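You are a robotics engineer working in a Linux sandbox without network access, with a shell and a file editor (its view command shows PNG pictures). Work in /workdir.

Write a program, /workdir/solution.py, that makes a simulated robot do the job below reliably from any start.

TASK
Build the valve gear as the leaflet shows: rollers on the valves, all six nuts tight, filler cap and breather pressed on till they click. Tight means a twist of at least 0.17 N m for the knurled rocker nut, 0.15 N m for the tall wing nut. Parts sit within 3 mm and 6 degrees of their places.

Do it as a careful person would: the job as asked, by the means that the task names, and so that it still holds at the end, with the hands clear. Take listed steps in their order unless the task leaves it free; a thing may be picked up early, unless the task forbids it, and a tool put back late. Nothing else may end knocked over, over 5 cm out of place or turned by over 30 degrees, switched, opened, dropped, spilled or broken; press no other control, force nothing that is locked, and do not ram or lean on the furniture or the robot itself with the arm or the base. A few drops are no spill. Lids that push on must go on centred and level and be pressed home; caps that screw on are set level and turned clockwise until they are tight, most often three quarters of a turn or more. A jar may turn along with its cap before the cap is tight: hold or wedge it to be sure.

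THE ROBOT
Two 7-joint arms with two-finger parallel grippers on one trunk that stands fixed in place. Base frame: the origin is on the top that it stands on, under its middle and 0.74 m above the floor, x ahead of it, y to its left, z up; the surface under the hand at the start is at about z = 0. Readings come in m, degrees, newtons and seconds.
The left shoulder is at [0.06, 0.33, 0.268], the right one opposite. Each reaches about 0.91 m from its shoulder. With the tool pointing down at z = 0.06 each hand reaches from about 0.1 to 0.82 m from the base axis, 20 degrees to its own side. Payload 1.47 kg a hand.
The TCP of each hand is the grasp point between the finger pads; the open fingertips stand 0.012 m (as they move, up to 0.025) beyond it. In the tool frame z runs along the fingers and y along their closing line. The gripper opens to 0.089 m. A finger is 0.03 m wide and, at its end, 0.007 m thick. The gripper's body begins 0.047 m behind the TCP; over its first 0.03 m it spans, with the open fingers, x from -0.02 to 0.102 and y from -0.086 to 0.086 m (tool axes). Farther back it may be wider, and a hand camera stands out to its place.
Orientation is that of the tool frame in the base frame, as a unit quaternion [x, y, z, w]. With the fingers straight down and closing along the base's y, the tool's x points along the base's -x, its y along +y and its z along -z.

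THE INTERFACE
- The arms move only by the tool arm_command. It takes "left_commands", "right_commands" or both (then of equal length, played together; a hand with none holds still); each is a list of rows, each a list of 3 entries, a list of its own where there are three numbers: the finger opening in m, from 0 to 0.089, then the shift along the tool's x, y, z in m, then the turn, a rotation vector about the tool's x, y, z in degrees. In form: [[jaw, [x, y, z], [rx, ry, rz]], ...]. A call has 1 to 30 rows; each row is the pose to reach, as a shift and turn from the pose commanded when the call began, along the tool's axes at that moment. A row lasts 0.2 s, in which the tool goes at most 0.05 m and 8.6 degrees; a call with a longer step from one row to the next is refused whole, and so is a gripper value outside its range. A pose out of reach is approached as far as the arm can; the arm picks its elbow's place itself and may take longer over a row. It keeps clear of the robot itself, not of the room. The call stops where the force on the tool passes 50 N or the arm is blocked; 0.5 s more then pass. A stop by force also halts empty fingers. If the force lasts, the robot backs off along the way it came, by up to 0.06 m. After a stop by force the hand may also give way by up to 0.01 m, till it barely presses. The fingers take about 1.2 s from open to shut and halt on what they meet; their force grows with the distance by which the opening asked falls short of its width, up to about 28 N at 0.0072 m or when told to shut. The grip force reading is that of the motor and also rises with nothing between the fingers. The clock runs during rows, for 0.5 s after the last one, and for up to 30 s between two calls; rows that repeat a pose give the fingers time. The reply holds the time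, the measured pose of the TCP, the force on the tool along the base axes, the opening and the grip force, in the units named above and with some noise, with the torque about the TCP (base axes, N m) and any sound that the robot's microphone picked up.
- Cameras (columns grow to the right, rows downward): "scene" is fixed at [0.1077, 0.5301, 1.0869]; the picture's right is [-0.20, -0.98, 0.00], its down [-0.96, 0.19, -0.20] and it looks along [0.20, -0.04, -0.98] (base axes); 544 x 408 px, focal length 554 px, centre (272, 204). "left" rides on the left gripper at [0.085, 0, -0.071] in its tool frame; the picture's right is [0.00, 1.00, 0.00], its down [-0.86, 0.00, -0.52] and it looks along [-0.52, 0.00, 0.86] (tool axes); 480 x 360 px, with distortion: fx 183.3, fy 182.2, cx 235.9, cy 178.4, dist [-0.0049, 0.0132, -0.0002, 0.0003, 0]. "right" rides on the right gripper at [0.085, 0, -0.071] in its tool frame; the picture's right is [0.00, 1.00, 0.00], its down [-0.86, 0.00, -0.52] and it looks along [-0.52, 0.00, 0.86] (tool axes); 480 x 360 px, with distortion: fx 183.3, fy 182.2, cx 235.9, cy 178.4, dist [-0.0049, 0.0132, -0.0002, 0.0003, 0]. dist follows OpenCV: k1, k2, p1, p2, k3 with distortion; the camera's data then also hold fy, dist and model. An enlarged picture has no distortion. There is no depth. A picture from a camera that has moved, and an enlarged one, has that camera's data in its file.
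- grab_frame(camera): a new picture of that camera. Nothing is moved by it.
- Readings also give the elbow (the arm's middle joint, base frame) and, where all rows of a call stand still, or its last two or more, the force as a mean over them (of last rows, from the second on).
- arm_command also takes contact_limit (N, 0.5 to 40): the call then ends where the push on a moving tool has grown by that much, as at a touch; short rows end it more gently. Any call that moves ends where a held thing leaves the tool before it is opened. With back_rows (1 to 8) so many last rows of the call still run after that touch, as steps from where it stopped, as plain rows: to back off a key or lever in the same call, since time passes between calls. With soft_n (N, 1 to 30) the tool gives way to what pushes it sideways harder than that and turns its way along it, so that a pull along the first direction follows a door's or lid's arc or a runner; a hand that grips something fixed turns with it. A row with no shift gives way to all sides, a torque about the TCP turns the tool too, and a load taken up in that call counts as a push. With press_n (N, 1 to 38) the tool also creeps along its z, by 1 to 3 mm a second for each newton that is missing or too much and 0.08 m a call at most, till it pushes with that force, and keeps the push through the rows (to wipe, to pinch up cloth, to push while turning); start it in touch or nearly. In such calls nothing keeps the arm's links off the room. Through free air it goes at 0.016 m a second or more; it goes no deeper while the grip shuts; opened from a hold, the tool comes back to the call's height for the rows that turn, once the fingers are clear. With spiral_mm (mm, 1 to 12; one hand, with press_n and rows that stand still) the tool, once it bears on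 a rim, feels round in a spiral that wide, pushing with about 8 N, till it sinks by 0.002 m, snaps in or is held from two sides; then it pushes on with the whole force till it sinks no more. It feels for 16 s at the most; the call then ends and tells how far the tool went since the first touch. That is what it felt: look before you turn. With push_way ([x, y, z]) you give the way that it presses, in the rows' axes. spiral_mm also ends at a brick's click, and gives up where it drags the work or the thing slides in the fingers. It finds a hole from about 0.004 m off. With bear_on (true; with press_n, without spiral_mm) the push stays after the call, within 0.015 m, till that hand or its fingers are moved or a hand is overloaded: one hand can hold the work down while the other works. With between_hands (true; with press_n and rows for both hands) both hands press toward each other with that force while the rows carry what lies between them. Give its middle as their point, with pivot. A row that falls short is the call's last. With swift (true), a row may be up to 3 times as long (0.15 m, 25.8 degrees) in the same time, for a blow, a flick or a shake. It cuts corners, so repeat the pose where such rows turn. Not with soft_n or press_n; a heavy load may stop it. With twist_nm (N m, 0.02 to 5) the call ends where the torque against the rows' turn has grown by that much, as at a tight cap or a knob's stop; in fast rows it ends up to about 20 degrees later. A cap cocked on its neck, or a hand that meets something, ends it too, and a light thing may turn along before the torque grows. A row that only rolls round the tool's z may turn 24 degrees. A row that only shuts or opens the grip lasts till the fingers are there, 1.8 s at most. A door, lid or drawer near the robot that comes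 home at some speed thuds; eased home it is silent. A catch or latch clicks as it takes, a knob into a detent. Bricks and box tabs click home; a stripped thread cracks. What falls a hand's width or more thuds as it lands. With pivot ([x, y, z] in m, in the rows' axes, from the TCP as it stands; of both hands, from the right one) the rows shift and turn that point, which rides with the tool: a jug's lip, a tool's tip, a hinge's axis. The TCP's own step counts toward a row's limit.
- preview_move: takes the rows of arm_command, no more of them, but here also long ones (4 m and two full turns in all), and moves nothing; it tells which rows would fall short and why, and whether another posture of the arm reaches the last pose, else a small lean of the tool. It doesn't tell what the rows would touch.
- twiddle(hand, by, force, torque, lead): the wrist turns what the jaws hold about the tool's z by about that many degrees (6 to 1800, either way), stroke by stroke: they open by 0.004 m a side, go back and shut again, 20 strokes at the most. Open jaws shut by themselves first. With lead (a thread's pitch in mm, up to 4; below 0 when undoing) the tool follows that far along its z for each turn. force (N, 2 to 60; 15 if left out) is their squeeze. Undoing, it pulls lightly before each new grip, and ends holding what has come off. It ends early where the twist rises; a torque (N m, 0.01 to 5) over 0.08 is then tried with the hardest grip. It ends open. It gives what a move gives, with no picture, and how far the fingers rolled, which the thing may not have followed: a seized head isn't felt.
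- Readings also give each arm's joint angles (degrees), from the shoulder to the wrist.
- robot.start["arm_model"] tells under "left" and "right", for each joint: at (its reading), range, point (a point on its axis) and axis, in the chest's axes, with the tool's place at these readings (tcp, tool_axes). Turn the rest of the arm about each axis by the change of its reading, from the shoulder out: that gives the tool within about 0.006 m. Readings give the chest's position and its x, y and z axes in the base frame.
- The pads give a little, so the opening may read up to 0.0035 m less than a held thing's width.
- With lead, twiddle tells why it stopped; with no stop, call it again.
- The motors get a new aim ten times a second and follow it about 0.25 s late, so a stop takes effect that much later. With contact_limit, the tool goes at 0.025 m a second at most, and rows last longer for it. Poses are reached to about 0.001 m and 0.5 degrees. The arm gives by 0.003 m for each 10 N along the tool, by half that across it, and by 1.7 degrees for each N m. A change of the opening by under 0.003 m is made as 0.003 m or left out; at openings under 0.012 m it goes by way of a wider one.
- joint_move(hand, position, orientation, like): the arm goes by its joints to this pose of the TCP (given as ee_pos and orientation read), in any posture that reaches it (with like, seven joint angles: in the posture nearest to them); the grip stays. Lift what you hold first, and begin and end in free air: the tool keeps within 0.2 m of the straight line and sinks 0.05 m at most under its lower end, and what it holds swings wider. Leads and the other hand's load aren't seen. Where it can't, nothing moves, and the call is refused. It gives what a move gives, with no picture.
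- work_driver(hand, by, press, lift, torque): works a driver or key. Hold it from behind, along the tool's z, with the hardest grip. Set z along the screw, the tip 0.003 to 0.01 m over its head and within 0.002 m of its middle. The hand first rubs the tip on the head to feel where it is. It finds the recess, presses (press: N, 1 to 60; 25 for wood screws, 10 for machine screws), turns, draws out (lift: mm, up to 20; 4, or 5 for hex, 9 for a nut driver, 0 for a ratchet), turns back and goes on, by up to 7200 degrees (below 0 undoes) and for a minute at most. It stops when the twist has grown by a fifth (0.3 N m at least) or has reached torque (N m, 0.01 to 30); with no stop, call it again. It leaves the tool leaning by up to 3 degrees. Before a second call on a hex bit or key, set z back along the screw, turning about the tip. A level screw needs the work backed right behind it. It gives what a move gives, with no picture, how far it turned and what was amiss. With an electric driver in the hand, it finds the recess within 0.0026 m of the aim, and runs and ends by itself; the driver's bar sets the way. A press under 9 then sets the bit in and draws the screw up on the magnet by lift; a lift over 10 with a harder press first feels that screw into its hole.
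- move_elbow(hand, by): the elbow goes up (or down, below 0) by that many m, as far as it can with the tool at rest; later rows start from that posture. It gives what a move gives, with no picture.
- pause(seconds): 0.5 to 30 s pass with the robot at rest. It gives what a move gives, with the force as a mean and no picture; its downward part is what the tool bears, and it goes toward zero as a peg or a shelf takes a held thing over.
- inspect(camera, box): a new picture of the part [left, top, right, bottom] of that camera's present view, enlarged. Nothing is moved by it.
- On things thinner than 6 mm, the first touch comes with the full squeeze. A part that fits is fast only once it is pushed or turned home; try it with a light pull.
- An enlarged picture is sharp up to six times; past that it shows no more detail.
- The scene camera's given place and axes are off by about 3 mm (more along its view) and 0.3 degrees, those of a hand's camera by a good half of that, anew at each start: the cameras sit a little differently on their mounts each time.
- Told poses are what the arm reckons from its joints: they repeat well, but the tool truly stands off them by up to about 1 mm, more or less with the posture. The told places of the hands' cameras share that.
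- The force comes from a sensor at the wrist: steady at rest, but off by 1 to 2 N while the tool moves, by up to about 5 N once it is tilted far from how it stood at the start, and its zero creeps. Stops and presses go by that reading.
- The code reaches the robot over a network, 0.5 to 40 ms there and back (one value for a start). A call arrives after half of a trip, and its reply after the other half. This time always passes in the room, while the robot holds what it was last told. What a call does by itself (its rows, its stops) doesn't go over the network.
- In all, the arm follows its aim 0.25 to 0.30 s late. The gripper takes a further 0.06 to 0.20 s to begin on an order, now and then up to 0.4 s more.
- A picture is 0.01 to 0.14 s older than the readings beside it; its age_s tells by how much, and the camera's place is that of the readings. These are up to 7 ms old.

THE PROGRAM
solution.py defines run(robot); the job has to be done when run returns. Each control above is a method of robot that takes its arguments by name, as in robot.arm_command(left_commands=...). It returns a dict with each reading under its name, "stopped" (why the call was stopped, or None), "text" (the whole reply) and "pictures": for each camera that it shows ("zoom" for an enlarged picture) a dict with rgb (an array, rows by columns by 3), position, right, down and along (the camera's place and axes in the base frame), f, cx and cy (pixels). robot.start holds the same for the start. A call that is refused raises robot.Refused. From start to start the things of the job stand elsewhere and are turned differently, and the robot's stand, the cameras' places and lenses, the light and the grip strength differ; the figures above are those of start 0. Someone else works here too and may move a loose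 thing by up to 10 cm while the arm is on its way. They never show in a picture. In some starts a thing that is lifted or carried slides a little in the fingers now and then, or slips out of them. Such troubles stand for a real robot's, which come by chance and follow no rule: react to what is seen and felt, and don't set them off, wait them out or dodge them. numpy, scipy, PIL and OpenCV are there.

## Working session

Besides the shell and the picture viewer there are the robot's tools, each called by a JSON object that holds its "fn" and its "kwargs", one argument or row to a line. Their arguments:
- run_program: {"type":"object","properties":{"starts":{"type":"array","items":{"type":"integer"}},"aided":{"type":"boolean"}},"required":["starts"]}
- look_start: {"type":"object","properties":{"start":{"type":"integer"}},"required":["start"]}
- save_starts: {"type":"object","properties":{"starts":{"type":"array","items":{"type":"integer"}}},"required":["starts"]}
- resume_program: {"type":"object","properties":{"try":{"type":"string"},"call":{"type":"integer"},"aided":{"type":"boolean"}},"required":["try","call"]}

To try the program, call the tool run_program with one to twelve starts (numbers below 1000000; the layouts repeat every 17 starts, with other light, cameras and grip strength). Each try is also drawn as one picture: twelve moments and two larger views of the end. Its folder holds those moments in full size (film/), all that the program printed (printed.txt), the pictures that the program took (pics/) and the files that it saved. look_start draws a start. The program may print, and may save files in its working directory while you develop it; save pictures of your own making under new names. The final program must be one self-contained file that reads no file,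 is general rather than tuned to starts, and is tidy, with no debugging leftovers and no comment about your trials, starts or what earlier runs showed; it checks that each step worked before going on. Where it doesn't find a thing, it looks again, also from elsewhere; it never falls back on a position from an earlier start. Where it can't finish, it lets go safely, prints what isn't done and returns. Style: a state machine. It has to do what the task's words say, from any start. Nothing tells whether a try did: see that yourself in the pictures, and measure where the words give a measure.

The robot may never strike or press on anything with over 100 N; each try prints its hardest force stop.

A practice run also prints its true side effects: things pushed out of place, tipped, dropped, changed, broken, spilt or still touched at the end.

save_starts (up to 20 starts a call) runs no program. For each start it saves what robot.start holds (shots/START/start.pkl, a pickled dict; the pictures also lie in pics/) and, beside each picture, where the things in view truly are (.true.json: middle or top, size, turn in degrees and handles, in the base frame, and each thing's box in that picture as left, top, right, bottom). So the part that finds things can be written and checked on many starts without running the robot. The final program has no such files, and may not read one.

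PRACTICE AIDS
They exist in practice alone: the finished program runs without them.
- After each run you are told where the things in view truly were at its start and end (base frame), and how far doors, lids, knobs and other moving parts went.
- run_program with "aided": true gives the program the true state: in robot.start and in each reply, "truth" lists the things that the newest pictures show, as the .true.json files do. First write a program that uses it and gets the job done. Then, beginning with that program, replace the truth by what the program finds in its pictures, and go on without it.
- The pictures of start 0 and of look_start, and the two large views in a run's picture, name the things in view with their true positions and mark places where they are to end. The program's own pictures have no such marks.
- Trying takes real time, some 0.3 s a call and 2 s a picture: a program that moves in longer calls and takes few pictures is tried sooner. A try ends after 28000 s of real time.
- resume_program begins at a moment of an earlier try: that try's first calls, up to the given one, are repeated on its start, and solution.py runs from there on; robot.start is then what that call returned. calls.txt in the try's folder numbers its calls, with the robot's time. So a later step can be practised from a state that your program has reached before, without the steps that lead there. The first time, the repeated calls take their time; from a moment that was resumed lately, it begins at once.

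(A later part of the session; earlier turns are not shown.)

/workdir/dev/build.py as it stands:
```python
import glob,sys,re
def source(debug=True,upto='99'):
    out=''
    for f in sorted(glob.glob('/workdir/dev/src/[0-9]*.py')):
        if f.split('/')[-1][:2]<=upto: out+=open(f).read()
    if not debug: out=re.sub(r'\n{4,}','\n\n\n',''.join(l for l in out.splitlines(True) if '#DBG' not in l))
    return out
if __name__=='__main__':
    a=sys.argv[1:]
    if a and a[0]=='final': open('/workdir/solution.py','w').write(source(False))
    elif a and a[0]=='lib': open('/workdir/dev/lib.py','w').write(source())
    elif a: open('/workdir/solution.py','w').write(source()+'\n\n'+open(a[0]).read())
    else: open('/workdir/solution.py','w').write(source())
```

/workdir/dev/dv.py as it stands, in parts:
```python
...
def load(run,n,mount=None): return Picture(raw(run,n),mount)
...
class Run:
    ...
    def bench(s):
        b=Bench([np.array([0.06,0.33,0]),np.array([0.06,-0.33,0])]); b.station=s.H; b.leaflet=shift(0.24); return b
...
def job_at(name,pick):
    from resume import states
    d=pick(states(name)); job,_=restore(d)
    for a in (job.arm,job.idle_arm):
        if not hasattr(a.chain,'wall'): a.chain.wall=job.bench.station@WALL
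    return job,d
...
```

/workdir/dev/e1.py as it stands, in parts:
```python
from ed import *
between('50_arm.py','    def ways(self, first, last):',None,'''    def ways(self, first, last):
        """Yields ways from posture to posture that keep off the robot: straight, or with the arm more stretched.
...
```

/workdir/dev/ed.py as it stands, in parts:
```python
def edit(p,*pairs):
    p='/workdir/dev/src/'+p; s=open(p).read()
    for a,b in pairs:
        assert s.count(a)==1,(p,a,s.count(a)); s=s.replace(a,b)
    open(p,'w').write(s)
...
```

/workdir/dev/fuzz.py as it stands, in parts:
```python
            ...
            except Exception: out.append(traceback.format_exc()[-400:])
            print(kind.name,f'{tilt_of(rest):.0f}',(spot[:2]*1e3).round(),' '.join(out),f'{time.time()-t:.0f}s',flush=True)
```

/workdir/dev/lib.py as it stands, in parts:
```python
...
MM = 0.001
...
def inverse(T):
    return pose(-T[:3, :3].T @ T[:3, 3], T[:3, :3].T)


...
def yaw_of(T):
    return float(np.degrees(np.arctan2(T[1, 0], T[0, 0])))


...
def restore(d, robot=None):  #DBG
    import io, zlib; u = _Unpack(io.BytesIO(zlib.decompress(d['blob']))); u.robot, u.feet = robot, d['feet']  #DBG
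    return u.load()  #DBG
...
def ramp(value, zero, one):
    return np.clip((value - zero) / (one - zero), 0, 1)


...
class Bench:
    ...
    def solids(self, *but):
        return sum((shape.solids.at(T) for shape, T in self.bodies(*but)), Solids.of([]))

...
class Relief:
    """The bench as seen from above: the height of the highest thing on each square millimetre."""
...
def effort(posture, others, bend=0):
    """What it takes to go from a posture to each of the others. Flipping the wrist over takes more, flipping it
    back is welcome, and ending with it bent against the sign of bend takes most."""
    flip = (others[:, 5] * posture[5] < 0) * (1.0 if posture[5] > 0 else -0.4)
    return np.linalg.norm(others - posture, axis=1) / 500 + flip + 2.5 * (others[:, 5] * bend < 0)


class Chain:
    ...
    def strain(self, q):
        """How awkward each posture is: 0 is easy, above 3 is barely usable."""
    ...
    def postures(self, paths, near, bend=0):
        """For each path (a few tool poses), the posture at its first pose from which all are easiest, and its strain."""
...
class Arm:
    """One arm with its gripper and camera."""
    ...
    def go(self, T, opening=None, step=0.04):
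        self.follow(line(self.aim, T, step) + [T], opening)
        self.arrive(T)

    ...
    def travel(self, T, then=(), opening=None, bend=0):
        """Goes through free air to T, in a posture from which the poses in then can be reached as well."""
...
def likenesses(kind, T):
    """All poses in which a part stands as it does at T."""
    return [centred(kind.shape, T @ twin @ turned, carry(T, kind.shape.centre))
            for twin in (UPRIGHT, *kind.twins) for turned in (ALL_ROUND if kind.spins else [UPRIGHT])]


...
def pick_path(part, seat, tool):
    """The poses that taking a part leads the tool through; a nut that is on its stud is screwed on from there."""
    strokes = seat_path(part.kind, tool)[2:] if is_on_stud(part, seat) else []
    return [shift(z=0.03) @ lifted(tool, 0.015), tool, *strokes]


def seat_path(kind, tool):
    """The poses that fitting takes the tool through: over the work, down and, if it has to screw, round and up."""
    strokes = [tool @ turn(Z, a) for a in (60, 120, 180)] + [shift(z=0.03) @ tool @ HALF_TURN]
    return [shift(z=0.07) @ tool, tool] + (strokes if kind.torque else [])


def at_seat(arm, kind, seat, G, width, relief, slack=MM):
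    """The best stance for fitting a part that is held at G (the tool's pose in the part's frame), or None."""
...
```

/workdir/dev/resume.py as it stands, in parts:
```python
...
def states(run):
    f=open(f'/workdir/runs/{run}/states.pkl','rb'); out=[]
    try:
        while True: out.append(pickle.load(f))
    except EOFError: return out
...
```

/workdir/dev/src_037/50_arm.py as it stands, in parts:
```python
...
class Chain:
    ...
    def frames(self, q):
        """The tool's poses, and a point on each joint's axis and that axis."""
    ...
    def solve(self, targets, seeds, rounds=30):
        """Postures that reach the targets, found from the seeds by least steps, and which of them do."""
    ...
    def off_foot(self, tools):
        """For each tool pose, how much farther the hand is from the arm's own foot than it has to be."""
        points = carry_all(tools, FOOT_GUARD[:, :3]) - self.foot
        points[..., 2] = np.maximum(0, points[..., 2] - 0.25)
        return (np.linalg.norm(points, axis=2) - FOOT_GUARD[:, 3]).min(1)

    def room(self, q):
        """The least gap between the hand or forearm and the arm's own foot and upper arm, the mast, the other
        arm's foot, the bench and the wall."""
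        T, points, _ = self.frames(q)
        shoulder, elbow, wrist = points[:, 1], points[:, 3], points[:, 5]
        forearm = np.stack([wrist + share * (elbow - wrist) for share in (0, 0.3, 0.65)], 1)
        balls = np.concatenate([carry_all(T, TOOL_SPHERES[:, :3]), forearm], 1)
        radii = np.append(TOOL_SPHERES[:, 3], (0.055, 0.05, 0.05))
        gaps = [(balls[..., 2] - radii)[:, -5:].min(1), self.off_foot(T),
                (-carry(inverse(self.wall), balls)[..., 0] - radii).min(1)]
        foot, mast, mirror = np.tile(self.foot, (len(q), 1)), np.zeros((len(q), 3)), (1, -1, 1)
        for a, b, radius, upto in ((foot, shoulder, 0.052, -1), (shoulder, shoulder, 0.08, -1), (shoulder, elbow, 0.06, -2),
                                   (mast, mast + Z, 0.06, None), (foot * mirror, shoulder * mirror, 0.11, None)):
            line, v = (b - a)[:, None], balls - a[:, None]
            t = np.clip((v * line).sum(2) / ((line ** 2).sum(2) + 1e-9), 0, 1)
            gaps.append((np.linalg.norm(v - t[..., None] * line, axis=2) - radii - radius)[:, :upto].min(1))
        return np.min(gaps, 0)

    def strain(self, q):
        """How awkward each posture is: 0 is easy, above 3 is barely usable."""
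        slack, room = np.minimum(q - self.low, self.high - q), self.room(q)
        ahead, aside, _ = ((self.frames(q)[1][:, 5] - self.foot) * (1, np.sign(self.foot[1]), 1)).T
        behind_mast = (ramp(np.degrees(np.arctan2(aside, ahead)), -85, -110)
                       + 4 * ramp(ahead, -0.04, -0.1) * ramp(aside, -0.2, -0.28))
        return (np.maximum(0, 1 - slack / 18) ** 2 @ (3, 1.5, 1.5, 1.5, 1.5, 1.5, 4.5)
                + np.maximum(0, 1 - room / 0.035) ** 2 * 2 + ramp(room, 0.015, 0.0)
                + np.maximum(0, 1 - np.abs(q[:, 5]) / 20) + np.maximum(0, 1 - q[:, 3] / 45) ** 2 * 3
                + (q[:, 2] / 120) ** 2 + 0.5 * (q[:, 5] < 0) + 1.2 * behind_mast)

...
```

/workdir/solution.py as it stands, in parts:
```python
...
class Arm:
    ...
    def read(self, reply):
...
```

```bash
cd /workdir; cat > /tmp/e.py <<'E'
from ed import *
edit('50_arm.py',
('''        """The least gap between the hand or forearm and the arm's own foot and upper arm, the mast, the other
        arm's foot, the bench and the wall."""''',
'''        """The least gap between the hand or forearm and the arm's own foot and upper arm, the mast, the other
        arm's foot, the bench and the wall, or between the elbow and the tallest things on the bench."""'''),
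('''self.off_foot(T),
''','''self.off_foot(T), elbow[:, 2] - 0.21,
'''),
('''        slack, room = np.minimum(q - self.low, self.high - q), self.room(q)
        ahead, aside, _ = ((self.frames(q)[1][:, 5] - self.foot) * (1, np.sign(self.foot[1]), 1)).T
''','''        slack, room, points = np.minimum(q - self.low, self.high - q), self.room(q), self.frames(q)[1]
        ahead, aside, _ = ((points[:, 5] - self.foot) * (1, np.sign(self.foot[1]), 1)).T
        x, y, z = points[:, 3].T
        elbow_out = 1.5 * ramp(z, 0.4, 0.25) + ramp(np.hypot(x, y), 0.16, 0.08) * ramp(z, 0.5, 0.38)
'''),
('''+ 1.2 * behind_mast)''','''+ 1.2 * behind_mast + elbow_out)'''))
E
cd dev; PYTHONPATH=. python3 /tmp/e.py; cd ..; cat > /tmp/a.py <<'E'
from dv import *
from resume import states
import re
def say(*a): pass
# a stand-in robot that follows by least steps, to replay the travels of recorded states
Arm.reaches=lambda s,T,opening: s.chain.off_foot(T[None])[0]>0.011
Qs=[]
def follow(s,poses,opening=None,**o):
    for T in poses:
        q,ok=s.chain.solve(T,s.q[None],10); s.q=q[0]; Qs.append(q[0])
    s.T=s.aim=poses[-1]; s.reply=dict(s.reply,stopped=None)
    if s.load: s.load.T=s.T@s.hold
    return s.reply
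def jm(s,T,q): s.q=q; s.T=s.aim=T; Qs.append(q); return True
Arm.follow=follow; Arm.joint_move=jm
for run in sys.argv[1:]:
    out=[]; t=time.time()
    for d in states(run):
        if d['state'] not in ('FIT','PICK'): continue
        job,_=restore(d); arm=job.arm; del Qs[:]
        try:
            if d['state']=='FIT':
                st=at_seat(arm,job.kind,job.seat,inverse(arm.hold),arm.held_width,Relief(job.bench.solids(job.part)),3*MM)
                path=seat_path(job.kind,st.T); arm.travel(path[0],path[1:]); arm.go(path[1])
            else:
                g=job.stance; above,*then=pick_path(job.part,job.goal,g.T); arm.travel(above,then,g.opening,g.bend); arm.go(g.T)
            P=arm.chain.frames(np.array(Qs))[1][:,3]; out.append(f"{P[:,2].min():.2f}/{np.hypot(P[:,0],P[:,1]).min():.2f}"[1:].replace('/0','/'))
        except Exception as e: out.append(f"{d['state']}:{e}")
    print(run,' '.join(out),f'{time.time()-t:.0f}s',flush=True)
E
(./py /tmp/a.py 037_start130 037_start140 033_start110 > /tmp/o1 &  ./py /tmp/a.py 033_start113 037_start129 033_start115 > /tmp/o2; wait); cat /tmp/o1 /tmp/o2
```

```text
  swing (273.7,140.0,137.5) yaw 17.5 tilt 11.0v [ -6. -56.  57. 162.  44.  58.  31.] -> (268.6,361.8,162.8) yaw 179.6 tilt 11.1v [-34. -47.  23. 155.  13.  80. 156.] 1
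  swing (454.3,183.7,280.5) yaw -91.1 tilt 12.9v [ 10.  -1.   8. 108.   4.  86. -73.] -> (381.0,329.4,68.3) yaw -27.9 tilt 0.1v [ -3. -28.   3. 148.   2.  60. -29.] 1
  swing (381.5,330.5,77.9) yaw -27.7 tilt 0.2v [ -3. -12.   3. 158.   1.  34. -29.] -> (266.4,381.9,143.8) yaw 0.0 tilt 0.1v [ 17. -62. -26. 162. -23.  78.   9.] 1
  swing (191.3,458.5,139.5) yaw -89.6 tilt 12.9v [ -3. -55. -31. 167. -31.  79. -99.] -> (167.1,418.6,76.7) yaw 168.4 tilt 0.1v [ -85.  -43.   21.  144. -165.  -78.  -84.] 2
  swing (47.7,609.6,83.7) yaw -150.0 tilt 11.3v [-86. -26. -14. 170.   9.  32. 104.] -> (243.8,321.7,177.7) yaw -0.3 tilt 11.5v [-33. -57.  29. 158.  20.  87. -23.] 1
  swing (299.0,498.3,145.0) yaw -89.8 tilt 6.0v [ -30.  -32.   -2.  162.   -8.   48. -116.] -> (316.9,466.2,76.7) yaw 161.9 tilt 0.2v [-108.  -13.   71.  126. -165.  -59.  -64.] 2
  swing (316.8,466.2,87.0) yaw 162.1 tilt 0.3v [-144.  -21.  104.  136. -149.  -44.  -80.] -> (221.3,361.6,180.1) yaw 0.9 tilt 0.0v [ -59.  -36.   29.  150. -161.  -64.  138.] 1
  swing (95.6,528.2,84.8) yaw -19.0 tilt 33.8v [ -76.  -29.  -36.  169.   14.   55. -134.] -> (250.6,402.1,178.3) yaw 179.9 tilt 33.7v [-65. -33.  47. 143.   8.  92. 148.] 1
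  swing (203.8,618.9,101.7) yaw 131.1 tilt 21.6v [-70.  -4.  15. 144. -16.  57.  89.] -> (133.9,646.2,77.0) yaw 167.0 tilt 0.1v [-77. -27.  -0. 147.   0.  60.  90.] 1
  swing (133.2,646.7,86.9) yaw 167.1 tilt 0.2v [-74. -13.  -3. 157.  -1.  36.  91.] -> (240.0,282.2,195.6) yaw -164.7 tilt 0.1v [-49. -90.  40. 161.  42. 104. 158.] 1
  swing (355.3,297.3,119.4) yaw 29.6 tilt 9.6v [ 12. -18.  -2. 153.  -7.  53.  43.] -> (380.4,330.5,76.5) yaw 48.3 tilt 0.2v [  6. -28.  -6. 148.  -3.  60.  51.] 1
  swing (381.2,332.1,86.8) yaw 48.2 tilt 0.3v [  5. -14.  -6. 158.  -2.  36.  49.] -> (241.4,280.8,195.6) yaw -45.2 tilt 0.2v [ 45. -69. -23. 165. -22.  83.  -6.] 1
  swing (390.4,413.7,108.3) yaw -22.2 tilt 18.0v [ 16.  -9. -39. 146.  13.  50. -54.] -> (430.0,362.1,76.0) yaw -56.0 tilt 0.0v [  52.   27.  -75.  109. -152.  -66.   91.] 3
  swing (431.4,362.8,86.8) yaw -55.9 tilt 0.1v [  43.   35.  -64.  118. -139.  -53.   80.] -> (239.8,322.4,195.1) yaw 135.1 tilt 0.2v [ 53. -33. -33. 147. 161. -63. -11.] 1
  swing (39.6,525.1,98.9) yaw -110.0 tilt 34.3v [-90. -23. -30. 162.  12.  65. 126.] -> (82.2,458.7,76.2) yaw 41.4 tilt 0.4v [-125.  -45.   20.  145. -166.  -79.  108.] 2
  swing (81.9,458.8,86.0) yaw 41.3 tilt 0.2v [-106.  -24.   18.  166. -168.  -38.  122.] -> (240.4,362.4,195.3) yaw 60.0 tilt 0.4v [-103.  -62.   48.  152. -138.  -82.  158.] 1
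  swing (211.4,394.0,212.6) yaw 37.8 tilt 1.4v [ -75.  -40.   30.  149. -159.  -67.  159.] -> (240.3,361.7,195.3) yaw -75.0 tilt 0.4v [ 41. -33. -33. 147. 160. -63. 126.] 1
  swing (332.5,526.5,87.3) yaw 24.1 tilt 22.5v [-33.   4.   2. 136. -10.  61.  -1.] -> (240.5,402.1,197.1) yaw 0.2 tilt 0.1v [  8. -67. -24. 164. -22.  81.   2.] 1
  swing (356.6,526.7,91.2) yaw 89.8 tilt 0.8v [-34.  -7.   1. 150.  -0.  38.  56.] -> (283.0,342.6,159.0) yaw -90.1 tilt 0.4v [ 30. -60. -27. 161. -24.  76. -69.] 1
  swing (203.9,66.3,167.9) yaw 179.5 tilt 0.1v [  82.  -32.  -20.  155.  -13.   56. -109.] -> (240.1,245.3,219.3) yaw 0.2 tilt 0.2v [  3. -63.  17. 161.  15.  81.   8.] 1
  swing (204.2,175.2,167.9) yaw 179.9 tilt 0.4v [  88.  -66.  -37.  166.  -34.   78. -101.] -> (240.2,438.1,219.5) yaw 29.3 tilt 0.3v [-31. -57.  -0. 161.   0.  76.  -2.] 1
037_start130 .53/.30 .50/.27 .43/.27 .50/.26 .36/.28 .44/.23 .53/.28 .49/.22 .56/.31 .49/.21 .55/.32 .45/.32 .54/.30 .41/.17 .46/.18 .56/.26 .47/.18 .53/.25 .53/.20 .53/.20 .51/.16 .55/.25 .27/.12 .20/.04 .49/.38 .55/.34 .42/.34 .48/.31 .50/.31 .51/.18 .44/.18 .50/.17 .54/.39 .43/.35 .46/.29 .46/.30 .53/.34 .40/.37 .46/.41 .44/.37 .43/.36 .38/.25 .48/.32 .54/.35 .44/.36 .44/.30 .53/.35 .55/.32 .43/.31 22s
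  swing (275.3,201.2,137.7) yaw 153.8 tilt 0.4v [  61.  -45.  -32.  165.  -26.   58. -155.] -> (264.8,422.5,163.8) yaw 0.7 tilt 0.1v [  8. -59. -27. 161. -24.  76.  -0.] 1
  swing (275.1,241.1,138.2) yaw 57.8 tilt 0.1v [ 17. -45.   6. 169.   5.  56.  76.] -> (264.9,463.1,163.3) yaw -179.8 tilt 0.2v [-67. -53.  29. 158.  24.  73. 124.] 1
  swing (358.0,441.4,82.5) yaw 64.7 tilt 0.4v [  2. -15. -24. 159. -10.  35.  52.] -> (264.7,403.5,147.8) yaw 90.2 tilt 0.3v [ 12. -61. -26. 162. -24.  77.  94.] 1
  swing (149.3,517.2,121.3) yaw -138.4 tilt 22.6v [-82. -48.  42. 169.  11.  61. 160.] -> (64.9,500.5,73.6) yaw 19.3 tilt 11.3v [-134.  -32.   17.  152. -157.  -63.   68.] 2
  swing (64.6,501.9,83.1) yaw 19.3 tilt 11.3v [-130.  -15.   15.  162. -154.  -37.   63.] -> (243.5,382.9,176.7) yaw -179.9 tilt 11.3v [ -76.  -22.   51.  139. -167.  -67.  -35.] 1
  swing (190.6,760.4,85.5) yaw -3.4 tilt 0.4v [-53.   9. -20. 132.   5.  39. -80.] -> (239.5,462.8,178.3) yaw -179.9 tilt 0.3v [-69. -59.  27. 161.  24.  76. 120.] 1
  swing (238.9,502.2,157.0) yaw -179.7 tilt 0.2v [-72. -47.  28. 163.  23.  62. 117.] -> (48.5,590.2,76.0) yaw -127.3 tilt 0.2v [-117.  -46.   22.  157.   17.   68.  124.] 1
  swing (48.8,590.3,86.3) yaw -127.8 tilt 0.3v [-118.  -31.   31.  168.   24.   41.  123.] -> (240.0,383.0,195.6) yaw 119.9 tilt 0.2v [ 14. -69. -23. 165. -22.  83. 128.] 1
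  swing (245.2,288.0,181.9) yaw 94.6 tilt 29.8v [  8. -49.  30. 162.  -4.  78. 122.] -> (239.9,382.6,178.0) yaw -17.1 tilt 0.0v [ 13. -69. -23. 165. -22.  83. -10.] 1
  swing (74.4,482.2,81.5) yaw -66.2 tilt 29.8v [ -39.  -64.  -74.  165.  -40.   80. -126.] -> (126.5,409.0,76.3) yaw 82.6 tilt 33.4v [-71. -39.   1. 155.   7.  97.  11.] 1
  swing (375.4,425.1,101.6) yaw 112.7 tilt 33.7v [-80.  25.  64. 124. -15.  79. 109.] -> (312.1,441.8,76.4) yaw -0.7 tilt 6.1v [-23. -33.   1. 150.  -2.  68. -22.] 1
  swing (369.5,414.1,86.1) yaw 44.7 tilt 0.4v [-27. -14.  12. 158.   4.  36.  26.] -> (240.4,422.8,195.4) yaw 44.9 tilt 0.2v [  3. -64. -24. 163. -22.  80.  41.] 1
  swing (278.5,805.3,85.0) yaw -64.4 tilt 29.7v [ -74.   34.   -1.   96.   25.   72. -150.] -> (345.2,725.0,75.6) yaw 180.0 tilt 56.1v [-40.  41.   4.  73. -35. 113. 144.] 1
  swing (62.6,479.6,85.9) yaw -56.5 tilt 30.0v [ -46.  -62.  -72.  166.  -37.   79. -124.] -> (126.3,413.0,76.3) yaw 82.9 tilt 33.8v [-75. -38.   3. 154.   8.  97.   9.] 1
  swing (59.3,472.1,80.3) yaw -48.4 tilt 30.1v [ -69.  -38.  -47.  170.  -13.   67. -142.] -> (129.3,412.7,75.5) yaw 70.9 tilt 22.4v [   1.  -30.  -45.  149.  171.  -73. -142.] 3
  swing (48.5,623.7,91.2) yaw -23.9 tilt 26.0v [ -78.   -0.  -19.  141.    8.   65. -129.] -> (110.3,560.2,76.0) yaw -103.1 tilt 0.4v [ -43.  -56.  -29.  159.  -25.   75. -156.] 1
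  swing (205.0,186.3,180.7) yaw 119.8 tilt 24.7v [ 19. -51.  41. 158.   9.  77. 159.] -> (203.5,276.3,157.5) yaw 0.2 tilt 0.2v [  67.  -39.  -26.  149.  163.  -68. -127.] 2
  swing (204.3,275.9,167.6) yaw -0.0 tilt 0.5v [  69.  -37.  -31.  156.  159.  -59. -125.] -> (239.0,539.1,219.5) yaw -179.7 tilt 0.2v [ 22. -17. -59. 127. 163. -63. -28.] 1
  swing (238.8,538.3,199.7) yaw 156.9 tilt 0.6v [ 40. -30. -68. 131. 149. -65. -34.] -> (314.9,375.8,84.6) yaw 6.8 tilt 11.3v [-10. -31.   0. 149.  -0.  74.  -3.] 2
  swing (238.7,392.6,201.1) yaw 105.7 tilt 0.9v [-28. -64.   6. 166.   6.  78.  80.] -> (229.0,230.8,94.5) yaw -110.4 tilt 0.3v [ -22.  -30.   36.  144. -161.  -62.   70.] 2
  swing (229.9,230.1,104.4) yaw -110.6 tilt 0.3v [ -29.  -19.   49.  152. -159.  -42.   71.] -> (239.3,442.7,228.6) yaw -44.6 tilt 0.2v [ -86.  -29.   37.  138. -161.  -67.   75.] 1
037_start140 .53/.37 .41/.41 .51/.31 .46/.40 .51/.36 .48/.13 .46/.16 .46/.15 .56/.32 .45/.35 .55/.36 .49/.30 .52/.34 .47/.13 .54/.25 .55/.37 .51/.23 .53/.40 .46/.11 .54/.24 .50/.14 .49/.14 .42/.25 .19/.09 .42/.36 .40/.19 .53/.29 .55/.29 .44/.28 .39/.51 .55/.40 .48/.17 .41/.20 .48/.15 .47/.23 .51/.17 .52/.30 .51/.35 .56/.34 .44/.36 .40/.34 .38/.22 .48/.38 .51/.39 .53/.31 .55/.28 .45/.27 .49/.26 .54/.24 22s
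  swing (326.1,51.4,137.6) yaw -16.7 tilt 0.1v [ 42.  -8.   4. 142.   1.  46.  29.] -> (314.9,272.7,163.0) yaw -179.9 tilt 0.1v [  38.  -45.  -22.  156.  -17.   68. -152.] 1
  swing (325.4,130.4,137.5) yaw 169.0 tilt 0.3v [  51.  -20.  -15.  152.   -6.   47. -149.] -> (314.8,352.2,162.6) yaw 0.0 tilt 0.3v [ -5. -44.   0. 158.  -0.  66.  -5.] 1
  swing (205.3,251.3,129.0) yaw 86.7 tilt 28.0v [-15. -40.  22. 165.  27.  80.  72.] -> (156.3,250.3,68.3) yaw -77.3 tilt 0.0v [  -4.  -46.   19.  146. -166.  -79.  109.] 2
  swing (156.7,250.4,77.9) yaw -77.7 tilt 0.2v [  18.  -23.   15.  167. -170.  -36.  127.] -> (326.8,332.4,144.1) yaw -0.2 tilt 0.2v [ -70.  -18.   58.  131. -163.  -60.  158.] 1
  swing (306.7,453.4,149.7) yaw -90.5 tilt 6.2v [  2. -40. -25. 162. -26.  56. -94.] -> (301.9,425.6,83.5) yaw -71.5 tilt 6.5v [ -30.  -14.    3.  135. -174.  -54.   78.] 2
  swing (371.1,623.4,84.3) yaw -1.1 tilt 0.5v [-31.   6. -12. 137.   3.  38. -47.] -> (289.1,232.5,176.9) yaw -179.9 tilt 0.4v [  25.  -45.   -2.  158.   -1.   67. -155.] 1
  swing (184.9,347.6,88.7) yaw -132.1 tilt 22.6v [  35.  -94.  -73.  171.  -52.  102. -102.] -> (292.9,352.7,182.1) yaw 179.9 tilt 22.7v [-58. -30.  44. 125.  12.  99. 158.] 1
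  swing (232.1,689.7,80.9) yaw -138.2 tilt 30.0v [  57.  -87.  -84.  107.  -69.  121. -148.] -> (163.3,624.5,76.7) yaw -71.3 tilt 0.1v [ -71.  -30.    0.  149.   -0.   61. -142.] 1
  swing (164.3,623.2,86.9) yaw -71.6 tilt 0.1v [ -67.  -16.   -4.  160.   -2.   36. -141.] -> (290.4,232.4,195.4) yaw -0.2 tilt 0.2v [ -2. -48.  22. 158.  17.  69.   7.] 1
  swing (66.1,505.5,93.4) yaw -108.0 tilt 26.4v [ -24.  -76.  -76.  158.  -48.   93. -151.] -> (71.2,429.5,74.9) yaw 82.7 tilt 33.6v [-55. -50. -24. 158.  -9. 102.  17.] 1
  swing (90.5,562.3,86.0) yaw -98.0 tilt 0.3v [ -30.  -62.  -63.  169.  -59.   67. -138.] -> (289.8,272.4,195.2) yaw -15.3 tilt 0.3v [ 14. -48.   0. 160.  -0.  69.  -1.] 1
  swing (72.7,572.8,89.5) yaw -29.8 tilt 26.5v [-13. -54. -81. 148. -38.  77. -90.] -> (129.8,505.3,76.6) yaw 144.6 tilt 0.3v [-50. -24. -13. 145. 174. -59. -95.] 2
  swing (128.6,505.5,86.4) yaw 144.6 tilt 0.3v [ -6. -19. -52. 156. 157. -39. -73.] -> (289.7,352.8,195.4) yaw 150.0 tilt 0.2v [ 52. -23. -44. 138. 162. -60. -11.] 1
  swing (406.8,477.1,90.3) yaw 89.8 tilt 0.4v [-25.  -4.   2. 147.  -0.  37.  67.] -> (332.1,292.5,159.7) yaw -90.1 tilt 0.2v [  8. -39.  -0. 155.   0.  64. -83.] 1
  swing (253.5,125.0,168.0) yaw 179.8 tilt 0.2v [  33.  -35.   13.  158.    9.   57. -141.] -> (289.8,388.6,219.6) yaw 29.4 tilt 0.1v [-39. -53.  20. 157.  16.  75.  -1.] 1
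  swing (159.7,541.1,95.3) yaw -133.4 tilt 0.3v [-93. -43.  35. 172.  30.  50. 140.] -> (289.0,241.1,228.8) yaw 134.9 tilt 0.2v [ -4. -51.  20. 154.  16.  75. 140.] 1
033_start110 .55/.30 .52/.31 .55/.31 .51/.33 .53/.28 .50/.36 .54/.29 .52/.32 .56/.34 .56/.32 .50/.29 .53/.27 .51/.32 .54/.39 .51/.35 .55/.34 .50/.34 .49/.33 .50/.35 .26/.50 .27/.20 .30/.24 .50/.24 .35/.20 .39/.26 .41/.30 .52/.36 .49/.30 .45/.28 .53/.34 .49/.24 .50/.25 .53/.32 .55/.32 .49/.31 .51/.28 .50/.29 .42/.37 .46/.21 .46/.13 .41/.22 .47/.16 .50/.29 .49/.31 15s
  swing (365.5,365.8,131.8) yaw -134.8 tilt 13.1v [  38.  -47.  -56.  162.  -39.   47. -118.] -> (400.6,362.6,69.6) yaw -135.9 tilt 11.1v [  -8.  -16.   -1.  136.    6.   68. -148.] 1
  swing (400.0,362.6,78.9) yaw -135.9 tilt 11.1v [  -5.   -3.   -4.  146.    9.   46. -151.] -> (268.7,302.9,145.3) yaw -179.8 tilt 11.3v [  44.  -51.  -32.  155.  -20.   83. -150.] 1
  swing (127.1,618.6,108.7) yaw -84.2 tilt 27.7v [  21.  -52.  -86.  134.  -44.   92. -120.] -> (95.8,528.5,74.9) yaw -18.9 tilt 33.7v [-105.  -40.   -5.  158.   23.   84. -134.] 1
  swing (95.9,529.1,85.1) yaw -18.8 tilt 33.7v [ -97.  -24.  -10.  168.   27.   59. -144.] -> (250.4,282.9,178.3) yaw -179.8 tilt 33.5v [  60.  -34.  -46.  144.  -10.   93. -152.] 1
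  swing (194.1,461.3,136.3) yaw -92.5 tilt 13.3v [  7. -58. -41. 166. -38.  83. -95.] -> (166.5,419.3,76.5) yaw 168.2 tilt 0.1v [ -85.  -43.   21.  144. -165.  -78.  -84.] 2
  swing (166.0,419.4,86.8) yaw 168.6 tilt 0.1v [ -58.  -21.   13.  164. -172.  -37.  -63.] -> (234.8,322.5,178.9) yaw -0.2 tilt 0.1v [ -47.  -34.   31.  148. -161.  -63.  151.] 1
  swing (384.4,662.7,88.7) yaw -163.6 tilt 11.2v [-25.   7. -21. 137.  18.  28. 134.] -> (243.5,322.1,181.5) yaw -0.0 tilt 11.4v [ 38. -57. -29. 158. -20.  87.  26.] 1
  swing (317.4,466.3,86.9) yaw -17.8 tilt 0.5v [ 37. -49. -70. 158. -56.  59.  -5.] -> (221.4,403.0,179.3) yaw 180.0 tilt 0.3v [ -73.  -37.   27.  135. -164.  -78.  -54.] 2
  swing (481.3,675.3,85.7) yaw -95.0 tilt 27.4v [ -54.   32.    6.   99.   25.   62. -155.] -> (502.3,589.6,76.1) yaw 67.9 tilt 0.3v [-30.  10.   0. 110.  -0.  60.  38.] 1
  swing (159.5,612.7,121.3) yaw 150.5 tilt 9.7v [-62. -31. -14. 166.  -2.  36.  79.] -> (133.6,646.5,76.5) yaw 149.3 tilt 0.1v [-77. -27.   0. 147.  -0.  60.  73.] 1
  swing (133.3,645.3,86.6) yaw 149.4 tilt 0.2v [-74. -13.  -3. 157.  -1.  36.  73.] -> (239.6,282.2,195.8) yaw -45.1 tilt 0.3v [ 45. -69. -23. 165. -22.  83.  -6.] 1
  swing (325.7,348.4,119.9) yaw -60.5 tilt 9.4v [ 11. -38. -12. 170. -22.  44. -44.] -> (360.0,322.8,76.0) yaw -48.5 tilt 0.1v [  1. -32.  -0. 151.   0.  61. -47.] 1
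  swing (361.1,321.7,85.6) yaw -48.1 tilt 0.3v [  2. -18.  -1. 161.  -0.  37. -46.] -> (239.9,281.5,194.9) yaw -44.7 tilt 0.2v [ 45. -69. -23. 165. -22.  83.  -6.] 1
  swing (437.8,445.2,81.1) yaw -106.2 tilt 29.8v [ -25.   12.   -4.  128.   29.   61. -153.] -> (420.5,351.2,76.0) yaw -144.7 tilt 0.4v [-64.  27.  80. 112. 150. -66.  62.] 3
  swing (420.2,350.2,86.3) yaw -144.8 tilt 0.3v [-52.  32.  64. 121. 141. -51.  70.] -> (239.3,323.3,195.5) yaw 134.7 tilt 0.1v [ 52. -33. -32. 147. 161. -63. -12.] 1
  swing (356.8,437.7,84.6) yaw 124.0 tilt 28.7v [-32. -11.  28. 157. -35.  43. 145.] -> (330.5,527.8,76.7) yaw 173.4 tilt 21.7v [-67.  30.  50. 102. 155. -83. -13.] 3
  swing (330.8,525.7,86.9) yaw 173.8 tilt 21.6v [-61.  39.  42. 108. 149. -69.  -7.] -> (239.3,363.1,195.8) yaw 134.9 tilt 0.2v [ 40. -33. -33. 147. 161. -63. -25.] 1
  swing (48.0,524.9,108.4) yaw -117.2 tilt 32.7v [-91. -28. -28. 164.  11.  65. 122.] -> (81.7,459.0,76.2) yaw 44.7 tilt 0.3v [-125.  -45.   20.  145. -166.  -79.  111.] 2
  swing (82.3,459.6,86.1) yaw 44.9 tilt 0.4v [-106.  -24.   18.  166. -168.  -38.  126.] -> (240.1,402.1,195.4) yaw 60.2 tilt 0.2v [-105.  -51.   49.  148. -143.  -74.  159.] 1
  swing (230.8,446.0,215.4) yaw -103.1 tilt 10.7v [  10.  -86.  -34.  165.  -36.   88. -102.] -> (239.6,402.6,172.9) yaw 0.0 tilt 0.0v [  8. -67. -24. 164. -22.  82.   2.] 1
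  swing (356.7,527.7,90.8) yaw 90.1 tilt 0.8v [-34.  -7.   1. 150.  -1.  37.  57.] -> (282.3,342.5,160.0) yaw -90.3 tilt 0.2v [ 30. -60. -27. 161. -24.  77. -70.] 1
  swing (203.6,65.2,168.7) yaw -179.5 tilt 0.4v [  89.  -33.  -26.  154.  -17.   57. -104.] -> (238.7,246.0,219.4) yaw -0.1 tilt 0.6v [  3. -63.  17. 161.  15.  81.   8.] 1
  swing (196.7,85.9,149.5) yaw 105.8 tilt 9.7v [ 11. -62.  56. 161.  46.  64. 134.] -> (204.0,176.0,157.8) yaw 0.3 tilt 0.1v [ 15. -62.  26. 162.  23.  79.  23.] 1
  swing (204.3,176.0,168.0) yaw 0.2 tilt 0.4v [ 18. -61.  28. 167.  25.  73.  24.] -> (240.3,438.2,219.7) yaw 60.2 tilt 0.4v [-21. -57.  -7. 160.  -7.  77.  37.] 1
033_start113 .54/.35 .46/.40 .54/.24 .38/.46 .54/.31 .48/.39 .53/.31 .40/.46 .47/.33 .49/.33 .56/.34 .40/.38 .45/.21 .52/.20 .45/.18 .51/.19 .53/.20 .54/.39 .47/.36 .54/.35 .46/.36 .39/.50 .46/.20 .50/.41 .52/.20 .42/.25 .19/.04 .50/.33 .42/.33 .48/.37 .51/.42 .44/.27 .48/.41 .51/.17 .48/.21 .43/.42 .45/.29 .46/.30 .46/.39 .33/.44 .53/.42 .44/.37 .42/.39 .40/.29 .48/.26 .54/.26 .40/.25 .39/.29 .42/.32 21s
  swing (327.1,208.7,139.1) yaw -76.8 tilt 0.2v [ 22. -29.   2. 159.   2.  49. -54.] -> (315.9,433.3,163.2) yaw -179.8 tilt 0.5v [-22. -38.  -0. 155.   0.  64. 158.] 1
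  swing (326.4,291.0,137.5) yaw 148.9 tilt 0.1v [-20. -39.  30. 162.  22.  54. 140.] -> (315.5,512.5,163.4) yaw 0.2 tilt 0.2v [-35. -30.   0. 149.  -0.  60. -35.] 1
  swing (325.1,329.2,140.3) yaw -139.5 tilt 0.1v [  12.  -36.  -12.  164.   -9.   53. -132.] -> (315.9,552.3,163.5) yaw -0.1 tilt 0.4v [-41. -24.   0. 145.  -0.  59. -41.] 1
  swing (54.2,512.4,99.0) yaw -47.8 tilt 27.9v [ -57.  -68.  -70.  168.  -37.   73. -123.] -> (137.4,465.7,68.4) yaw -166.7 tilt 0.1v [-107.  -40.   24.  141. -164.  -77.  -79.] 2
  swing (137.8,465.1,78.6) yaw -166.8 tilt 0.2v [-100.  -18.   31.  161. -164.  -36.  -70.] -> (315.7,532.2,144.0) yaw 0.1 tilt 0.4v [-152.  -62.   71.  126. -123.  -87.   79.] 1
  swing (117.9,781.2,84.2) yaw -13.4 tilt 0.2v [-96.  10.  13. 131.  -3.  39. -94.] -> (290.3,432.9,177.8) yaw -179.9 tilt 0.2v [-49. -48.  22. 158.  17.  69. 140.] 1
  swing (369.5,832.9,84.4) yaw -174.3 tilt 0.3v [-66.  32.  10.  97.  -6.  50. 131.] -> (291.4,472.3,176.4) yaw -0.1 tilt 0.3v [-31. -39.   0. 155.  -0.  64. -31.] 1
  swing (109.8,606.5,107.3) yaw 3.9 tilt 27.8v [-45. -22. -52. 154.   8.  54. -98.] -> (198.2,571.0,78.8) yaw 67.2 tilt 34.1v [ -32.  -38.   -5.  157.  145.  -35. -125.] 2
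  swing (199.2,570.5,88.5) yaw 67.1 tilt 34.0v [ -74.  -25.   35.  167.  153.   -4. -124.] -> (280.2,552.7,181.5) yaw 0.0 tilt 33.7v [ -93.  -11.   13.  144. -132.  -52.   68.] 1
  swing (407.1,677.8,89.9) yaw -89.8 tilt 0.6v [ -39.   15.   -6.  123.    3.   42. -137.] -> (333.7,492.9,160.0) yaw 89.9 tilt 0.2v [-31. -28.   0. 148.  -0.  60.  59.] 1
  swing (266.0,347.7,209.3) yaw -129.4 tilt 6.1v [  19.  -67.  -16.  165.  -19.   77. -114.] -> (254.4,325.7,157.7) yaw 0.3 tilt 0.1v [  53.  -30.  -35.  145.  161.  -62. -149.] 2
  swing (253.8,325.3,167.9) yaw -0.1 tilt 0.3v [  63.  -32.  -43.  149.  155.  -58. -142.] -> (290.5,588.7,219.9) yaw -165.1 tilt 0.1v [ 62. -16. -97. 106. 163. -73. -15.] 1
  swing (289.8,588.3,200.1) yaw 178.5 tilt 0.3v [  67.  -20. -102.  115.  158.  -63.  -27.] -> (364.4,546.1,86.3) yaw 2.9 tilt 0.1v [-35. -17.   0. 139.   0.  58. -33.] 2
  swing (289.9,440.6,200.2) yaw 75.0 tilt 0.7v [-34. -44.   8. 158.   6.  66.  44.] -> (254.4,271.8,94.3) yaw -113.6 tilt 0.1v [ -36.  -29.   37.  143. -161.  -62.   54.] 2
  swing (253.9,271.4,104.6) yaw -113.3 tilt 0.3v [ -42.  -17.   49.  152. -160.  -42.   57.] -> (290.6,491.8,228.7) yaw -44.8 tilt 0.4v [-107.  -17.   60.  125. -164.  -65.   80.] 1
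037_start129 .53/.35 .53/.29 .55/.33 .52/.33 .53/.26 .51/.26 .53/.36 .52/.28 .54/.27 .50/.23 .38/.12 .39/.23 .53/.42 .50/.19 .44/.53 .49/.26 .52/.35 .54/.27 .53/.23 .53/.24 .56/.33 .48/.13 .52/.38 .51/.16 .49/.49 .52/.34 .55/.34 .55/.30 .49/.45 .54/.28 .55/.31 .53/.26 .41/.30 .48/.34 .49/.41 .53/.44 .54/.31 .55/.30 .51/.25 .53/.24 .54/.24 14s
  swing (325.3,331.1,137.4) yaw 149.6 tilt 0.4v [-36. -42.  37. 162.  29.  58. 126.] -> (314.8,552.2,162.8) yaw 0.2 tilt 0.2v [-41. -24.   0. 145.  -0.  59. -41.] 1
  swing (413.0,424.3,128.4) yaw 3.9 tilt 13.6v [-32. -13.  23. 149. -13.  43.   4.] -> (498.6,494.5,69.5) yaw -179.9 tilt 0.1v [-21.   1.   0. 120.  -0.  58. 160.] 1
  swing (185.3,515.3,102.2) yaw 175.8 tilt 29.9v [-54. -18.  16. 158. -16.  64. 147.] -> (120.1,455.3,75.0) yaw 146.5 tilt 33.7v [-141.  -17.   25.  140. -158.  -88. -160.] 2
  swing (212.1,383.8,103.7) yaw 146.3 tilt 29.8v [-30. -41.  39. 169.   4.  68. 139.] -> (79.2,526.0,74.7) yaw 130.4 tilt 22.5v [-96. -39.  -2. 154.  11.  84.  30.] 1
  swing (140.7,474.3,104.7) yaw -68.0 tilt 29.4v [ -75.  -27.    0.  164.   12.   71. -152.] -> (169.0,381.6,71.5) yaw -124.2 tilt 33.8v [   2.  -46.  -40.  152.   -9.   95. -144.] 1
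  swing (456.9,494.3,144.1) yaw -61.3 tilt 7.3v [-21.   3.   1. 127.  -6.  56. -78.] -> (459.7,463.1,75.5) yaw -149.7 tilt 0.1v [ -18.   -7.    0.  130.   -0.   57. -168.] 1
  swing (458.2,462.6,85.2) yaw -149.7 tilt 0.1v [ -16.    4.   -2.  138.    0.   38. -168.] -> (289.8,472.0,177.3) yaw 180.0 tilt 0.0v [-32. -40.   0. 156.  -0.  64. 148.] 1
  swing (398.8,650.9,89.8) yaw -87.0 tilt 0.2v [  11.   20.  -56.  127.   24.   44. -147.] -> (332.8,492.4,160.0) yaw 90.1 tilt 0.2v [-31. -28.  -0. 148.   0.  60.  59.] 1
  swing (266.7,347.0,209.6) yaw -130.4 tilt 5.8v [  -2.  -64.    1.  166.   -3.   73. -132.] -> (253.8,325.7,156.7) yaw 0.1 tilt 0.0v [  53.  -31.  -35.  145.  161.  -62. -149.] 2
  swing (253.5,325.7,166.8) yaw 0.5 tilt 0.2v [  63.  -32.  -43.  149.  155.  -58. -141.] -> (289.6,588.2,219.8) yaw -165.0 tilt 0.2v [ 61. -18. -95. 106. 162. -73. -13.] 1
033_start115 .53/.35 .52/.32 .49/.22 .49/.18 .51/.21 .49/.19 .51/.21 .50/.21 .53/.28 .54/.28 .54/.29 .56/.31 .52/.25 .48/.20 .41/.33 .45/.21 .55/.26 .54/.33 .50/.23 .54/.34 .53/.26 .52/.47 .54/.27 .56/.30 .53/.28 .51/.32 .50/.31 .56/.30 .53/.27 .48/.50 .51/.28 .44/.28 .54/.36 .55/.31 .51/.38 .54/.28 .54/.31 .53/.31 .26/.29 .43/.20 .49/.41 .53/.44 .54/.25 .51/.24 .41/.18 .46/.23 14s
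```

```bash
cd /workdir; cat > /tmp/b.py <<'E'
from dv import *
job,d=job_at('037_start130',lambda S:[s for s in S if s['t']>=671 and s['state']=='FIT'][0]); arm=job.arm
tools=np.array(likenesses(job.kind,job.seat))@inverse(arm.hold)
P,S=arm.chain.postures([seat_path(job.kind,T) for T in tools],arm.q,arm.bend)
for T,q,s in list(zip(tools,P,S))[::2]: print(round(yaw_of(T)),q.round().astype(int),round(s,2),round(float(arm.chain.strain(q[None])[0]),2),round(0.7*s+effort(arm.q,q[None],arm.bend)[0],2))
E
./py /tmp/b.py
```

```text
165 [-15 -70  24 166  22  83 156] 3.95 3.48 3.01
-165 [-55 -95  42 161  45 109 154] 2.6 2.6 2.11
-135 [ 51 -27 -25 146 167 -60  80] 1.24 1.0 4.83
-105 [ 66 -32 -34 147 161 -62 120] 0.76 0.64 4.51
-75 [ 51 -27 -25 146 167 -60 140] 1.29 1.02 4.88
-45 [ 44 -69 -23 166 -22  82  -6] 2.85 0.08 2.34
-15 [ 36 -67 -17 167 -16  80  17] 3.51 0.08 2.76
15 [ 43 -69 -23 166 -21  82  53] 2.99 0.08 2.39
45 [ 44 -70 -23 166 -22  82  84] 2.96 0.08 2.36
75 [ 45 -70 -24 166 -22  82 114] 2.91 0.08 2.32
105 [ 45 -70 -24 166 -22  83 144] 2.87 0.08 2.31
135 [-45 -88  40 163  41 101 102] 3.1 1.54 2.41
```

```bash
cd /workdir; cat > /tmp/e.py <<'E'
from ed import *
edit('50_arm.py',('1.5 * ramp(z, 0.4, 0.25)','2.5 * ramp(z, 0.4, 0.22)'))
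E
cd dev; PYTHONPATH=. python3 /tmp/e.py; cd ..; sed -i 's/^def say(\*a): pass/import dv; dv.say=lambda *a: None/' /tmp/a.py; (./py /tmp/a.py 037_start130 037_start140 > /tmp/o1 &  ./py /tmp/a.py 033_start113 033_start111 > /tmp/o2; wait); cat /tmp/o1 /tmp/o2 | grep -v swing; python3 dev/build.py; python3 -c "import ast;ast.parse(open('solution.py').read())"; tail -3 solution.py
```

```text
037_start130 .53/.30 .50/.27 .43/.27 .50/.26 .36/.28 .44/.23 .53/.28 .49/.22 .56/.31 .49/.21 .55/.32 .45/.32 .54/.30 .41/.17 .46/.18 .56/.26 .47/.18 .53/.25 .53/.20 .53/.20 .51/.16 .55/.25 .41/.25 .20/.04 .49/.38 .55/.34 .42/.34 .48/.31 .50/.31 .51/.18 .44/.18 .50/.17 .54/.39 .43/.35 .46/.29 .46/.30 .53/.34 .40/.37 .46/.41 .44/.37 .43/.36 .38/.25 .48/.32 .54/.35 .44/.36 .44/.30 .53/.35 .55/.32 .43/.31 23s
037_start140 .53/.37 .41/.41 .51/.31 .46/.40 .51/.36 .48/.13 .46/.16 .46/.15 .56/.32 .45/.35 .55/.36 .49/.30 .52/.34 .47/.13 .54/.25 .55/.37 .51/.23 .53/.40 .46/.11 .54/.24 .50/.14 .49/.14 .42/.25 .19/.09 .42/.36 .40/.19 .53/.29 .55/.29 .45/.28 .39/.51 .55/.40 .48/.18 .41/.20 .48/.15 .47/.23 .51/.17 .52/.30 .51/.35 .56/.34 .44/.36 .40/.34 .37/.17 .48/.38 .51/.39 .53/.31 .55/.28 .45/.27 .49/.26 .54/.24 22s
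033_start113 .54/.35 .46/.40 .54/.24 .38/.46 .54/.31 .48/.39 .53/.31 .40/.46 .47/.33 .49/.33 .56/.34 .40/.38 .45/.21 .52/.20 .45/.18 .51/.19 .53/.20 .54/.39 .47/.36 .54/.35 .46/.36 .39/.50 .46/.20 .50/.41 .52/.20 .42/.25 .19/.04 .50/.33 .42/.33 .48/.37 .51/.42 .44/.27 .48/.41 .51/.17 .48/.21 .43/.42 .45/.29 .46/.30 .46/.39 .33/.44 .53/.42 .44/.37 .42/.39 .40/.29 .48/.26 .54/.26 .40/.25 .39/.29 .42/.32 22s
033_start111 .50/.30 .51/.27 .49/.42 .49/.14 .48/.16 .47/.15 .40/.13 .46/.12 .54/.38 .51/.16 .48/.50 .49/.27 .48/.18 .45/.11 .53/.38 .56/.30 .51/.44 .53/.32 .51/.41 .53/.31 .45/.29 .44/.30 .45/.21 .50/.24 .42/.26 .48/.47 .52/.29 .46/.32 .49/.24 .52/.35 .54/.26 .49/.30 .52/.29 .48/.22 .53/.39 .50/.18 .51/.19 .44/.28 .52/.25 .54/.36 .54/.39 16s

def run(robot):
    Job(robot).run()
```

```bash
cd /workdir; ls dev dev/src; wc -l solution.py; ls runs | tail -12; df -h . | tail -1
```

```text
dev:
__pycache__
base.py
both.sh
bound.pkl
build.py
calib0.py
calib1.py
colours.pkl
d1.py
d2.py
d3.py
d4.py
d5.py
d6.py
d7.py
d8.py
d9.py
dv.py
e1.py
e2.py
e3.py
e_close.py
e_rivals.py
e_score.py
e_spot.py
ed.py
ends.py
fails022.pkl
final_034.py
final_035.py
flip.py
fuzz.py
geo.py
ih.py
k12.npy
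kin.py
lg.sh
lib.py
lint.py
mont.py
plans022.pkl
probe.pkl
reg.py
resume.py
rnd.py
sim.py
src
src_022
src_024
src_025
src_026
src_030
src_031
src_033
src_037
t.py
t1.py
t2.py
t3.py
t4.py
t5.py
t6.py
t_survey.py
tr.sh
truth.pkl
vt.py
x1.py

dev/src:
10_math.py
15_dbg.py
20_shapes.py
30_tables.py
40_vision.py
45_bench.py
47_search.py
50_arm.py
55_moves.py
60_plan.py
70_job.py
2695 solution.py
036_start138
036_start139
036_start140
037_start129
037_start130
037_start132
037_start134
037_start135
037_start137
037_start138
037_start140
038_start134
/dev/vda        252G  7.6G   74G  10% /
```

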